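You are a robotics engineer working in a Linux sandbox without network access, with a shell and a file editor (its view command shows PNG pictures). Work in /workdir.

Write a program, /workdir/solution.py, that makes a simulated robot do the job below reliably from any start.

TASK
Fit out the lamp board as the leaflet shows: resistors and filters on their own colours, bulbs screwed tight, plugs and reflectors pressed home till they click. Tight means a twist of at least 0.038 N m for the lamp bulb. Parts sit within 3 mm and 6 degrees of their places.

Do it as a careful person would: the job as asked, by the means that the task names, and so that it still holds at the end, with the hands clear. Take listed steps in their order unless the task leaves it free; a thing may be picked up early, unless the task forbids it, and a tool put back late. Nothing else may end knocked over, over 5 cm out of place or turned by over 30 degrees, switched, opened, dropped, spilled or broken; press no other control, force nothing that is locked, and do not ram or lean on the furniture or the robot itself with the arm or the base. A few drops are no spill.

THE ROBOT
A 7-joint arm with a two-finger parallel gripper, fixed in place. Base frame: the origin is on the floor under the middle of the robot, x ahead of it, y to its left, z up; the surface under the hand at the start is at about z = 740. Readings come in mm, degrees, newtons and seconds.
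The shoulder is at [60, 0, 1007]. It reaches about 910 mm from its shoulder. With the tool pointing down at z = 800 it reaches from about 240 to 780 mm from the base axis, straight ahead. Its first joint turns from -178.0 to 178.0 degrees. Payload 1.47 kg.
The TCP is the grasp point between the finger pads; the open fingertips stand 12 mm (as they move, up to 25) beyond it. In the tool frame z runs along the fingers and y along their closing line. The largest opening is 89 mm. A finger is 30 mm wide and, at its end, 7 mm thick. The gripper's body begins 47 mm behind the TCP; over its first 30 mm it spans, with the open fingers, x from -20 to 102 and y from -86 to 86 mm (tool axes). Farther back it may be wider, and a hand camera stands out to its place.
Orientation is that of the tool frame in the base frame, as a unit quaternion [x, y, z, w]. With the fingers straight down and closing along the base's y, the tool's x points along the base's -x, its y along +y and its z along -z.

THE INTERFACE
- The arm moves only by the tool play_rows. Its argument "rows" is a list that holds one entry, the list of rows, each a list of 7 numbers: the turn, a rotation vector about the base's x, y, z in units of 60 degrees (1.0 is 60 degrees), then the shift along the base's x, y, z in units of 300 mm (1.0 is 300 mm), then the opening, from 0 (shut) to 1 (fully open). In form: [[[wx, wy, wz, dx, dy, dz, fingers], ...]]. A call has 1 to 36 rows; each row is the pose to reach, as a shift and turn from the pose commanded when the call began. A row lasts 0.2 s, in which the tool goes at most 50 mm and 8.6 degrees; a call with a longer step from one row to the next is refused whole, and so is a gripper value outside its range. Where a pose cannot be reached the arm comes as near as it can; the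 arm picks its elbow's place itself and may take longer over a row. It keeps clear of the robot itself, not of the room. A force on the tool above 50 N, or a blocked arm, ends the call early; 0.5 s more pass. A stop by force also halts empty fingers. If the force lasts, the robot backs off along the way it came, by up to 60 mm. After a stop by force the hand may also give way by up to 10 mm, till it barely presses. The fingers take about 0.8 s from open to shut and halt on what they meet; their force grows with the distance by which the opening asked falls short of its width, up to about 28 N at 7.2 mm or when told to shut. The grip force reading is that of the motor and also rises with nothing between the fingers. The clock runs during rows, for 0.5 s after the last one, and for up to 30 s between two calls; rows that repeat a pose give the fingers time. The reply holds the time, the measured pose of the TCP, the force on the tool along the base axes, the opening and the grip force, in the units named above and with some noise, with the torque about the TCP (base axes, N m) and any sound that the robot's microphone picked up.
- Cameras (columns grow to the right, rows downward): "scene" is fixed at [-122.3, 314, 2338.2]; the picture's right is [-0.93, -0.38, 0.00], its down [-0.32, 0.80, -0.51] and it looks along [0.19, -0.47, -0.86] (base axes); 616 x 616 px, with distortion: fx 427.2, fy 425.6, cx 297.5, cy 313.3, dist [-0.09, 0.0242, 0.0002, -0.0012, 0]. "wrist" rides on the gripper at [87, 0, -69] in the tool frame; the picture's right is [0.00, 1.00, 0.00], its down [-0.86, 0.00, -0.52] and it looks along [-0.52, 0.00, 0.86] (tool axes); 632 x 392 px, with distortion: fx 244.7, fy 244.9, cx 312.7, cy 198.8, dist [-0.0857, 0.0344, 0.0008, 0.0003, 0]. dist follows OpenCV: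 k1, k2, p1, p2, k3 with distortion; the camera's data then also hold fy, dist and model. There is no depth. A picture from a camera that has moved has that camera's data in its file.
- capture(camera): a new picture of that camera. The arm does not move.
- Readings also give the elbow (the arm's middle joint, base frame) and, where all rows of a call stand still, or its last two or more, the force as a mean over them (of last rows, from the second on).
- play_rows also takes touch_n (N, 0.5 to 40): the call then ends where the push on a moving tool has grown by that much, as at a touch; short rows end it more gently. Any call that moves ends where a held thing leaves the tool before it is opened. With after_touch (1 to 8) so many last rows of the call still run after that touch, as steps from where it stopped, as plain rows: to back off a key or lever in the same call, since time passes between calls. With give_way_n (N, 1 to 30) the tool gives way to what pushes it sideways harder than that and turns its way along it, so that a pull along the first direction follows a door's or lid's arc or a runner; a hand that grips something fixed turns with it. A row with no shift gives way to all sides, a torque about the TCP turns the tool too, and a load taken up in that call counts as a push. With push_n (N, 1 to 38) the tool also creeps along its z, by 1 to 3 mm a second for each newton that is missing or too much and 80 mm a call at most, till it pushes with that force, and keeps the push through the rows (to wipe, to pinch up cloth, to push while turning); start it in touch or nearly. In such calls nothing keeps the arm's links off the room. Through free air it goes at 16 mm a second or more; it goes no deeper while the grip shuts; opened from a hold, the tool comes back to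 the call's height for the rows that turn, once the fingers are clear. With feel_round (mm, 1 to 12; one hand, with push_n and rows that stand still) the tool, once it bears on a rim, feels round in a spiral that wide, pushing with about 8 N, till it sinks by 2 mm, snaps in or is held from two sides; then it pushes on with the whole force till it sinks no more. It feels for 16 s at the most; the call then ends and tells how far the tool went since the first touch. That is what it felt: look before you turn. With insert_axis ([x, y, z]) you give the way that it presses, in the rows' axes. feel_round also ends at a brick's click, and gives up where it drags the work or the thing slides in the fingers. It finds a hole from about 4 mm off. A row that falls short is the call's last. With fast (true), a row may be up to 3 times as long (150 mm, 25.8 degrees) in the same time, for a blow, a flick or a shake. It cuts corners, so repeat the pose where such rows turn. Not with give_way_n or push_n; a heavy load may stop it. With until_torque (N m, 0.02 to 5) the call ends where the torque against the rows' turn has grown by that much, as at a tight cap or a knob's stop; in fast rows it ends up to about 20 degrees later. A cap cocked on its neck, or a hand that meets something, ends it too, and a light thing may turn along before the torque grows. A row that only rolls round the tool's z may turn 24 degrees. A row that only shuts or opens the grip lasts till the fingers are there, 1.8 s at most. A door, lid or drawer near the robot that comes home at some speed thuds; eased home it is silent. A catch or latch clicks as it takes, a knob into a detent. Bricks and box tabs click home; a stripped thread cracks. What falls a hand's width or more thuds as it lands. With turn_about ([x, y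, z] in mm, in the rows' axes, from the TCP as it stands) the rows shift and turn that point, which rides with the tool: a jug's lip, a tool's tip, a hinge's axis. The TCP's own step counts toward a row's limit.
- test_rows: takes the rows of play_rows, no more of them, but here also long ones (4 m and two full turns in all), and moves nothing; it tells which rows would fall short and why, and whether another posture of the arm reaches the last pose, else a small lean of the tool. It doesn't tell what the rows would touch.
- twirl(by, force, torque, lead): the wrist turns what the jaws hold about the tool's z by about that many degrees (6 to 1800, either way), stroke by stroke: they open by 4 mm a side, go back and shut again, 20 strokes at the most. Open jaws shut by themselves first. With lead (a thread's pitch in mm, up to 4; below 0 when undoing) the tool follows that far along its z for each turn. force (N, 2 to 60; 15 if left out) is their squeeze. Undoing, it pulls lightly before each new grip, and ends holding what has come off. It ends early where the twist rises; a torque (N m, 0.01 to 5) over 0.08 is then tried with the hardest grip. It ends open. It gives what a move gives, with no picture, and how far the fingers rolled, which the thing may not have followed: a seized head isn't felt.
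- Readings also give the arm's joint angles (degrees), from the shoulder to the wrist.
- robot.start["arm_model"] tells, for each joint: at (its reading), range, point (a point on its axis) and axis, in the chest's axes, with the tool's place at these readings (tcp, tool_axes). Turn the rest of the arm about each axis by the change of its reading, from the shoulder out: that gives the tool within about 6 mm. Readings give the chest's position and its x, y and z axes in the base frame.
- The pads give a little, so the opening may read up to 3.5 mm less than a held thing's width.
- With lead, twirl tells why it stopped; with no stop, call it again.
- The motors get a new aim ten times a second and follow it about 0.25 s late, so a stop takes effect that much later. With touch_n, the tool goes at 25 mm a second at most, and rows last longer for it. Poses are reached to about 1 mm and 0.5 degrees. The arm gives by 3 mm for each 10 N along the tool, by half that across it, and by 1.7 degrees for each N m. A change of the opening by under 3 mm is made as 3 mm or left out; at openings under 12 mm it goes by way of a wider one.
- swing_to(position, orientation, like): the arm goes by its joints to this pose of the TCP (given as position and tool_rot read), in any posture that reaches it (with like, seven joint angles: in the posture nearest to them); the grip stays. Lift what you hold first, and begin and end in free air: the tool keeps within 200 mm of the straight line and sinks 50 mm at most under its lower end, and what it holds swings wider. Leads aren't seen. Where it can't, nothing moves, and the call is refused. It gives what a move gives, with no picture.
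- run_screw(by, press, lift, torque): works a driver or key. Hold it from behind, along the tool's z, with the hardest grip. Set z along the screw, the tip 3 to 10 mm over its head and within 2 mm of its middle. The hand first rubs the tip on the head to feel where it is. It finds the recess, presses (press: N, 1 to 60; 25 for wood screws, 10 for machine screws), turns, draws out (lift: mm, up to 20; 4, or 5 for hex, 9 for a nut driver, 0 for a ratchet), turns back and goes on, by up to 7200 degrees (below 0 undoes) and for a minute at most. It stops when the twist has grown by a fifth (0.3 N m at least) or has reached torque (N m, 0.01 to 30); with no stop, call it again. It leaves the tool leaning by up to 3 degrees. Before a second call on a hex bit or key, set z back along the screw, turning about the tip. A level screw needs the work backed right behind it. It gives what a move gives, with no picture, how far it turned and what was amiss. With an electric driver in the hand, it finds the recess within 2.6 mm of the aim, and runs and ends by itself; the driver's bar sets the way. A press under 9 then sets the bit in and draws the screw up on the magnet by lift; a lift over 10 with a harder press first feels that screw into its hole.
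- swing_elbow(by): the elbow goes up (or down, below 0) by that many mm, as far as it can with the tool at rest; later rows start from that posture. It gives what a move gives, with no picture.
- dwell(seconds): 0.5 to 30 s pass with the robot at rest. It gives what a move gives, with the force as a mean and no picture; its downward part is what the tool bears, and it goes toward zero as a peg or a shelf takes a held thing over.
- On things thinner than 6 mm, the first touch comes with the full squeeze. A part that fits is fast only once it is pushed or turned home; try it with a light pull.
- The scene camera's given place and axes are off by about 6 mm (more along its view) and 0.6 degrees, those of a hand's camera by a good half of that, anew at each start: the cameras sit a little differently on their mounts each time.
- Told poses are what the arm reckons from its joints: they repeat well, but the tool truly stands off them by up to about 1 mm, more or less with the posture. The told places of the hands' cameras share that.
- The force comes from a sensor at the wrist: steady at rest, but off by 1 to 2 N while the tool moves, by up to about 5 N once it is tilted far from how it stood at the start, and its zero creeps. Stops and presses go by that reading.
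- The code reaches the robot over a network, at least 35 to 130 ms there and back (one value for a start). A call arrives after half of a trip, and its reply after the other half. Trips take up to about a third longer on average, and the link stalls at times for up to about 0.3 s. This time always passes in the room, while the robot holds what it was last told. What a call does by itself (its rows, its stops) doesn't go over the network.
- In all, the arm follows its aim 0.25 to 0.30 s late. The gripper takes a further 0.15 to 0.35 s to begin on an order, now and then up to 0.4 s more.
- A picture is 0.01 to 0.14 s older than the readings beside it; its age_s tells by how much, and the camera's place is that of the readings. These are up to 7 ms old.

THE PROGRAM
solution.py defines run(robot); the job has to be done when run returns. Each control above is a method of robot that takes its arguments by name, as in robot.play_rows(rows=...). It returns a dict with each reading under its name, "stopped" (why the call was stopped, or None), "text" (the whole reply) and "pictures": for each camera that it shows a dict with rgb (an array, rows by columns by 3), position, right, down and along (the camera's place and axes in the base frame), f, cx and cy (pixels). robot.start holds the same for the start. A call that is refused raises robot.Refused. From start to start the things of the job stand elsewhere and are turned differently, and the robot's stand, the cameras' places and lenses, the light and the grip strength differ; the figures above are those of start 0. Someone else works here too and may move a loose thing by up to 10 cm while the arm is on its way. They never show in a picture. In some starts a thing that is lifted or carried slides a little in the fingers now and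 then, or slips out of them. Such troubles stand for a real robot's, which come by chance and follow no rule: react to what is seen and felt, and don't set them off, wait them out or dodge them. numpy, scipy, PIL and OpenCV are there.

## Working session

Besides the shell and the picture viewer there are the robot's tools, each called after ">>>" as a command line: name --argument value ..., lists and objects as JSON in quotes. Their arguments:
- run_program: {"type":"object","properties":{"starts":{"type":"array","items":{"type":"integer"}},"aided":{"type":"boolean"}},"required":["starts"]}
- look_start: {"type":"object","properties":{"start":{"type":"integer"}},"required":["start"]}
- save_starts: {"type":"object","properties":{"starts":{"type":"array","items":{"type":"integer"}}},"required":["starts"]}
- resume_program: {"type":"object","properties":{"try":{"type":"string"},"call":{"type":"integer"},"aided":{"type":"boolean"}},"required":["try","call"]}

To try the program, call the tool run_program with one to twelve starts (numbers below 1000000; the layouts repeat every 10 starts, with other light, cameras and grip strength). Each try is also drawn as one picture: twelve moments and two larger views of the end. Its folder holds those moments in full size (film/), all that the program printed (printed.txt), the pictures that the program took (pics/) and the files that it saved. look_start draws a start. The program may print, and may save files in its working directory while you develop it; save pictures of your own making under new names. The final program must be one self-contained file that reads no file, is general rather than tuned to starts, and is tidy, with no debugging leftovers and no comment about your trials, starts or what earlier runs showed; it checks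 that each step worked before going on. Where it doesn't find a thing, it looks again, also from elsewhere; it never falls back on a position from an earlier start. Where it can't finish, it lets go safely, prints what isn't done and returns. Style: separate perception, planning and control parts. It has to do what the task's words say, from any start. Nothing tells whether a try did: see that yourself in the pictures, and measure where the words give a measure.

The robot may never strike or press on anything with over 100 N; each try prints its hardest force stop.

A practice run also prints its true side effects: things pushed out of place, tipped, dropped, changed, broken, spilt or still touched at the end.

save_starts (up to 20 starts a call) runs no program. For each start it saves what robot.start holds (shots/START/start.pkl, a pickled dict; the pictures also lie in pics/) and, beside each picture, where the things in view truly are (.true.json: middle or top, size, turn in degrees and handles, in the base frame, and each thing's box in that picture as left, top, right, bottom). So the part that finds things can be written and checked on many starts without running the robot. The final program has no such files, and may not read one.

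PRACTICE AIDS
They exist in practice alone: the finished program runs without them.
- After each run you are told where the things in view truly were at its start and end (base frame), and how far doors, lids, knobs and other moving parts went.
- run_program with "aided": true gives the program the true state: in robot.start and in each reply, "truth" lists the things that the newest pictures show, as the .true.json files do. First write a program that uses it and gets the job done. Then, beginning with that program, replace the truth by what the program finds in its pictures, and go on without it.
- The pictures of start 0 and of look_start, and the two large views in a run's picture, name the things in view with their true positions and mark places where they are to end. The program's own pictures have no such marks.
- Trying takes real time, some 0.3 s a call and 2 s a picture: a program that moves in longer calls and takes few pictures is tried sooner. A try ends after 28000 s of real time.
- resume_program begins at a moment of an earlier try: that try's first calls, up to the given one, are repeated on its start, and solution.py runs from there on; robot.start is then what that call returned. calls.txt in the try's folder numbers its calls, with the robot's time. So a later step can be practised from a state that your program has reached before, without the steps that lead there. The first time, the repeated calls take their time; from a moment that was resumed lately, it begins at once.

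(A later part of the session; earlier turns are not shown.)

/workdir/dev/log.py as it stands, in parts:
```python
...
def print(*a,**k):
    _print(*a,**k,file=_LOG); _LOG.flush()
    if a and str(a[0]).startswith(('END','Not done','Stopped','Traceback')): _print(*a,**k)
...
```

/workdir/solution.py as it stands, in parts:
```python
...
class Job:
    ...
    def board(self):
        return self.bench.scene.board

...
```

```bash
cd /workdir/dev; cat > check_end.py <<'EOF'
import numpy as np, cv2
# board(x,y,yaw); filters r,g,b; resistors r,g,b (x,y,yaw); links; reflectors -- from the run reports
E={40:((573,-96,9),[(490,-52),(565,-41),(639,-29)],[(501,-125,-171),(575,-114,9),(649,-103,-171)],[(582,-161,-171),(657,-150,-171),(508,-172,-171)],[(638,-29),(564,-41),(490,-52)]),
41:((589,-59,-89),[(644,17),(645,-59),(646,-134)],[(570,16,91),(571,-59,-89),(572,-134,-89)],[(523,-59,91),(522,16,91),(524,-134,-89)],[(645,-58),(646,-133),(644,17)]),
42:((575,43,-85),[(624,124),(631,48),(638,-27)],[(550,116,-85),(557,42,-85),(564,-33,-85)],[(516,-37,-85),(509,37,-85),(502,112,-85)],[(638,-26),(624,123),(631,49)]),
43:((604,6,-88),[(656,82),(659,8),(662,-67)],[(582,80,92),(585,5,-88),(589,-70,-88)],[(537,3,-88),(541,-72,92),(534,78,92)],[(663,-67),(656,83),(660,8)]),
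44:((655,1,178),[(728,-57),(653,-55),(578,-53)],[(730,16,-2),(655,19,178),(580,21,-2)],[(657,67,178),(582,69,-2),(732,64,178)],[(578,-53),(653,-55),(728,-58)]),
45:((642,-101,89),[(584,-175),(586,-100),(588,-25)],[(658,-176,-91),(659,-101,-91),(661,-26,-91)],[(709,-28,89),(707,-103,-91),(706,-178,89)],[(586,-100),(584,-175),(588,-25)]),
46:((590,11,-88),[(642,88),(645,14),(649,-61)],[(568,86,92),(571,11,92),(575,-64,-88)],[(520,84,92),(523,9,-88),(526,-66,-88)],[(649,-61),(642,89),(646,14)]),
47:((640,-93,-177),[(718,-144),(643,-148),(569,-153)],[(714,-70,-177),(639,-75,3),(564,-79,-177)],[(711,-22,-177),(636,-27,-177),(561,-31,3)],[(568,-153),(643,-149),(718,-145)]),
48:((611,-53,-90),[(667,22),(667,-54),(666,-128)],[(592,22,90),(593,-53,-90),(593,-128,-90)],[(544,22,90),(544,-128,-90),(544,-53,-90)],[(667,-53),(667,-128),(666,22)]),
49:((599,1,95),[(550,-80),(543,-5),(536,70)],[(624,-72,-85),(617,2,-85),(609,77,95)],[(657,82,-85),(664,7,-85),(672,-68,-85)],[(536,70),(550,-79),(543,-5)])}
for s,((x,y,a),F,R,L,T) in E.items():
    c,n=np.cos(np.radians(a)),np.sin(np.radians(a)); loc=lambda P:(np.array(P,float)[:,:2]-(x,y))@np.array([[c,-n],[n,c]])
    err=lambda P,v,free:np.linalg.norm((loc(P)[np.argsort(loc(P)[:,0])] if free else loc(P))-[(u,v) for u in(-75,0,75)],axis=1).max()
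    print(s,f'filters {err(F,56,0):.1f} resistors {err(R,-18,0):.1f} links {err(L,-66,1):.1f} reflectors {err(T,56,1):.1f} mm; turn',max(abs((p[2]-a+90)%180-90) for p in R+L))
ims=[]
for s in E:
    im=cv2.imread(f'/workdir/runs/{"026" if s<45 else "027"}_start{s}/film.png')[600:,640:]; im=cv2.resize(im,None,fx=.75,fy=.75,interpolation=cv2.INTER_AREA); cv2.putText(im,str(s),(5,22),0,.8,(255,255,255),2); ims.append(im)
ims+=[0*ims[0]]*2
cv2.imwrite('a.png',np.vstack([np.hstack(ims[i:i+3]) for i in range(0,12,3)]))
EOF
python check_end.py; for s in ../runs/02[67]_start*; do cmp $s/solution.py ../solution.py && echo "$s same: $(tr '\n' ';' < $s/printed.txt)"; done
```

```text
40 filters 0.8 resistors 1.3 links 1.6 reflectors 0.5 mm; turn 0
41 filters 1.0 resistors 0.4 links 1.2 reflectors 0.3 mm; turn 0
42 filters 1.4 resistors 0.6 links 0.7 reflectors 1.1 mm; turn 0
43 filters 1.6 resistors 1.4 links 1.6 reflectors 1.4 mm; turn 0
44 filters 0.7 resistors 0.9 links 0.7 reflectors 0.7 mm; turn 0
45 filters 0.7 resistors 1.0 links 1.3 reflectors 0.7 mm; turn 0
46 filters 1.4 resistors 1.5 links 1.5 reflectors 1.7 mm; turn 0
47 filters 1.0 resistors 1.1 links 1.2 reflectors 0.2 mm; turn 0
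48 filters 1.0 resistors 1.0 links 1.0 reflectors 1.0 mm; turn 0
49 filters 1.4 resistors 1.4 links 1.3 reflectors 1.1 mm; turn 0
../runs/026_start40 same: 
../runs/026_start41 same: Recovering: the white reflector has moved;
../runs/026_start42 same: 
../runs/026_start43 same: Recovering: the white reflector has moved;Recovering: the red filter has moved;
../runs/026_start44 same: Recovering: the fingers shut beside the white bulb;
../runs/027_start45 same: Recovering: the white reflector has moved;
../runs/027_start46 same: Recovering: the white reflector has moved;Recovering: the red plug has moved;
../runs/027_start47 same: 
../runs/027_start48 same: Recovering: the white reflector has moved;
../runs/027_start49 same: Recovering: the white reflector has moved;Recovering: the white reflector has moved;
```

View /workdir/dev/a.png

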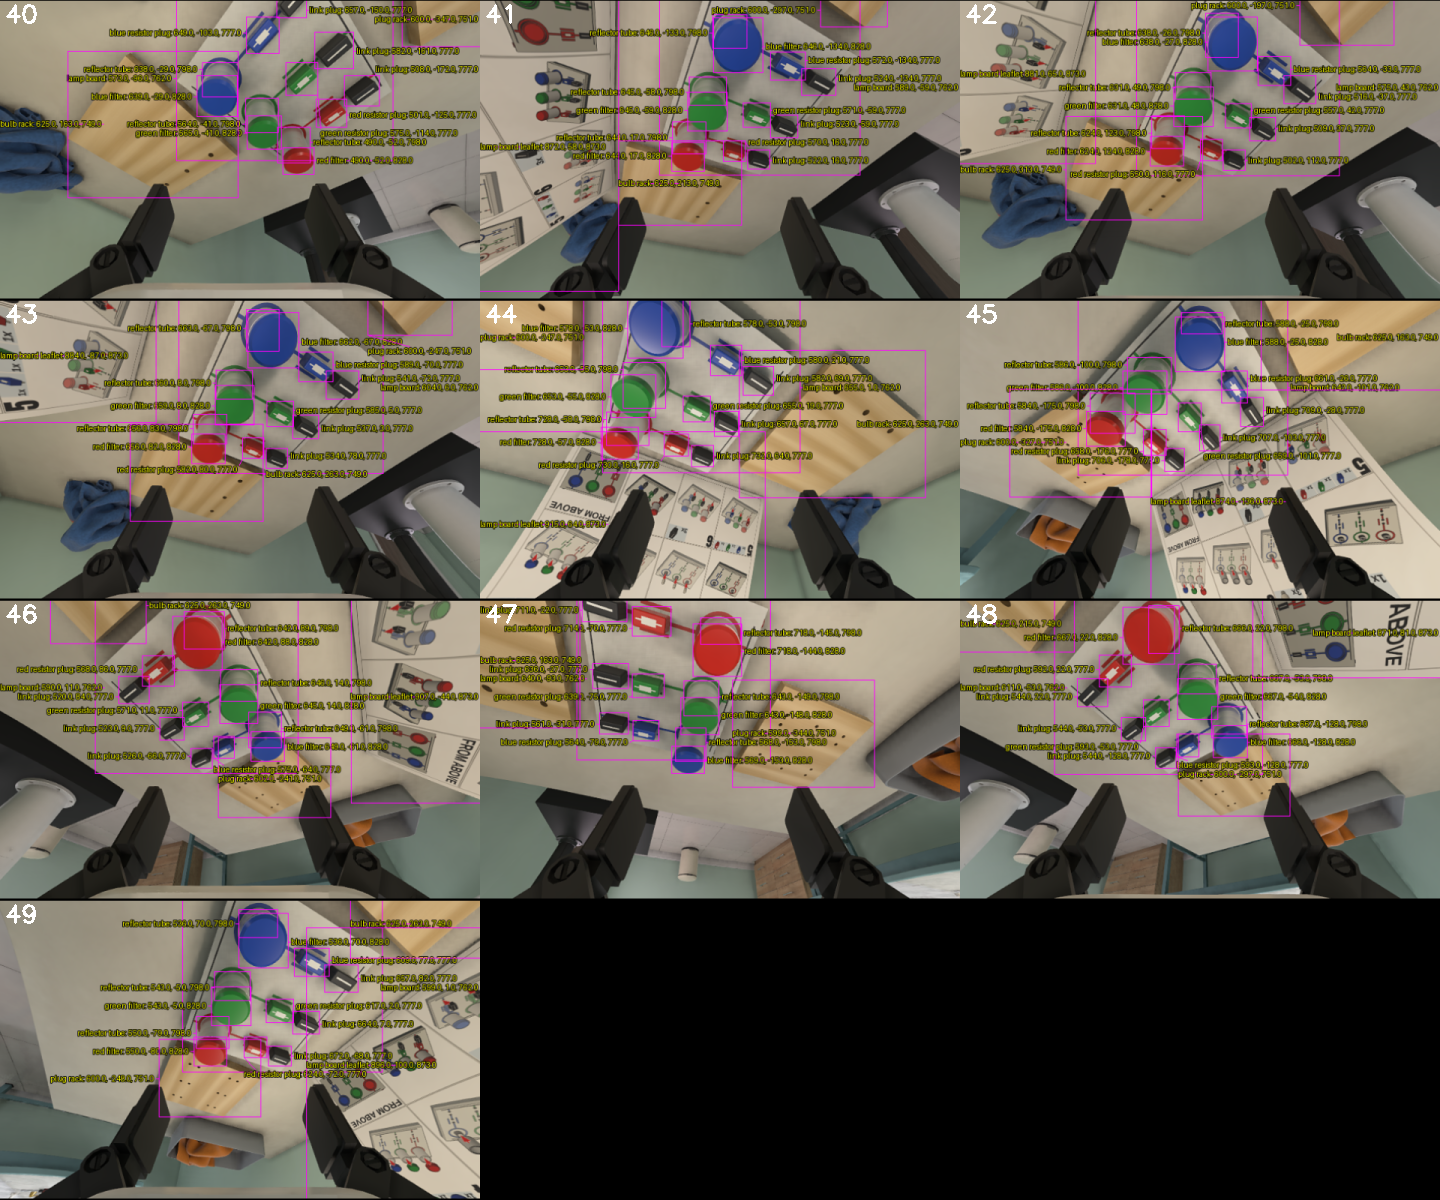

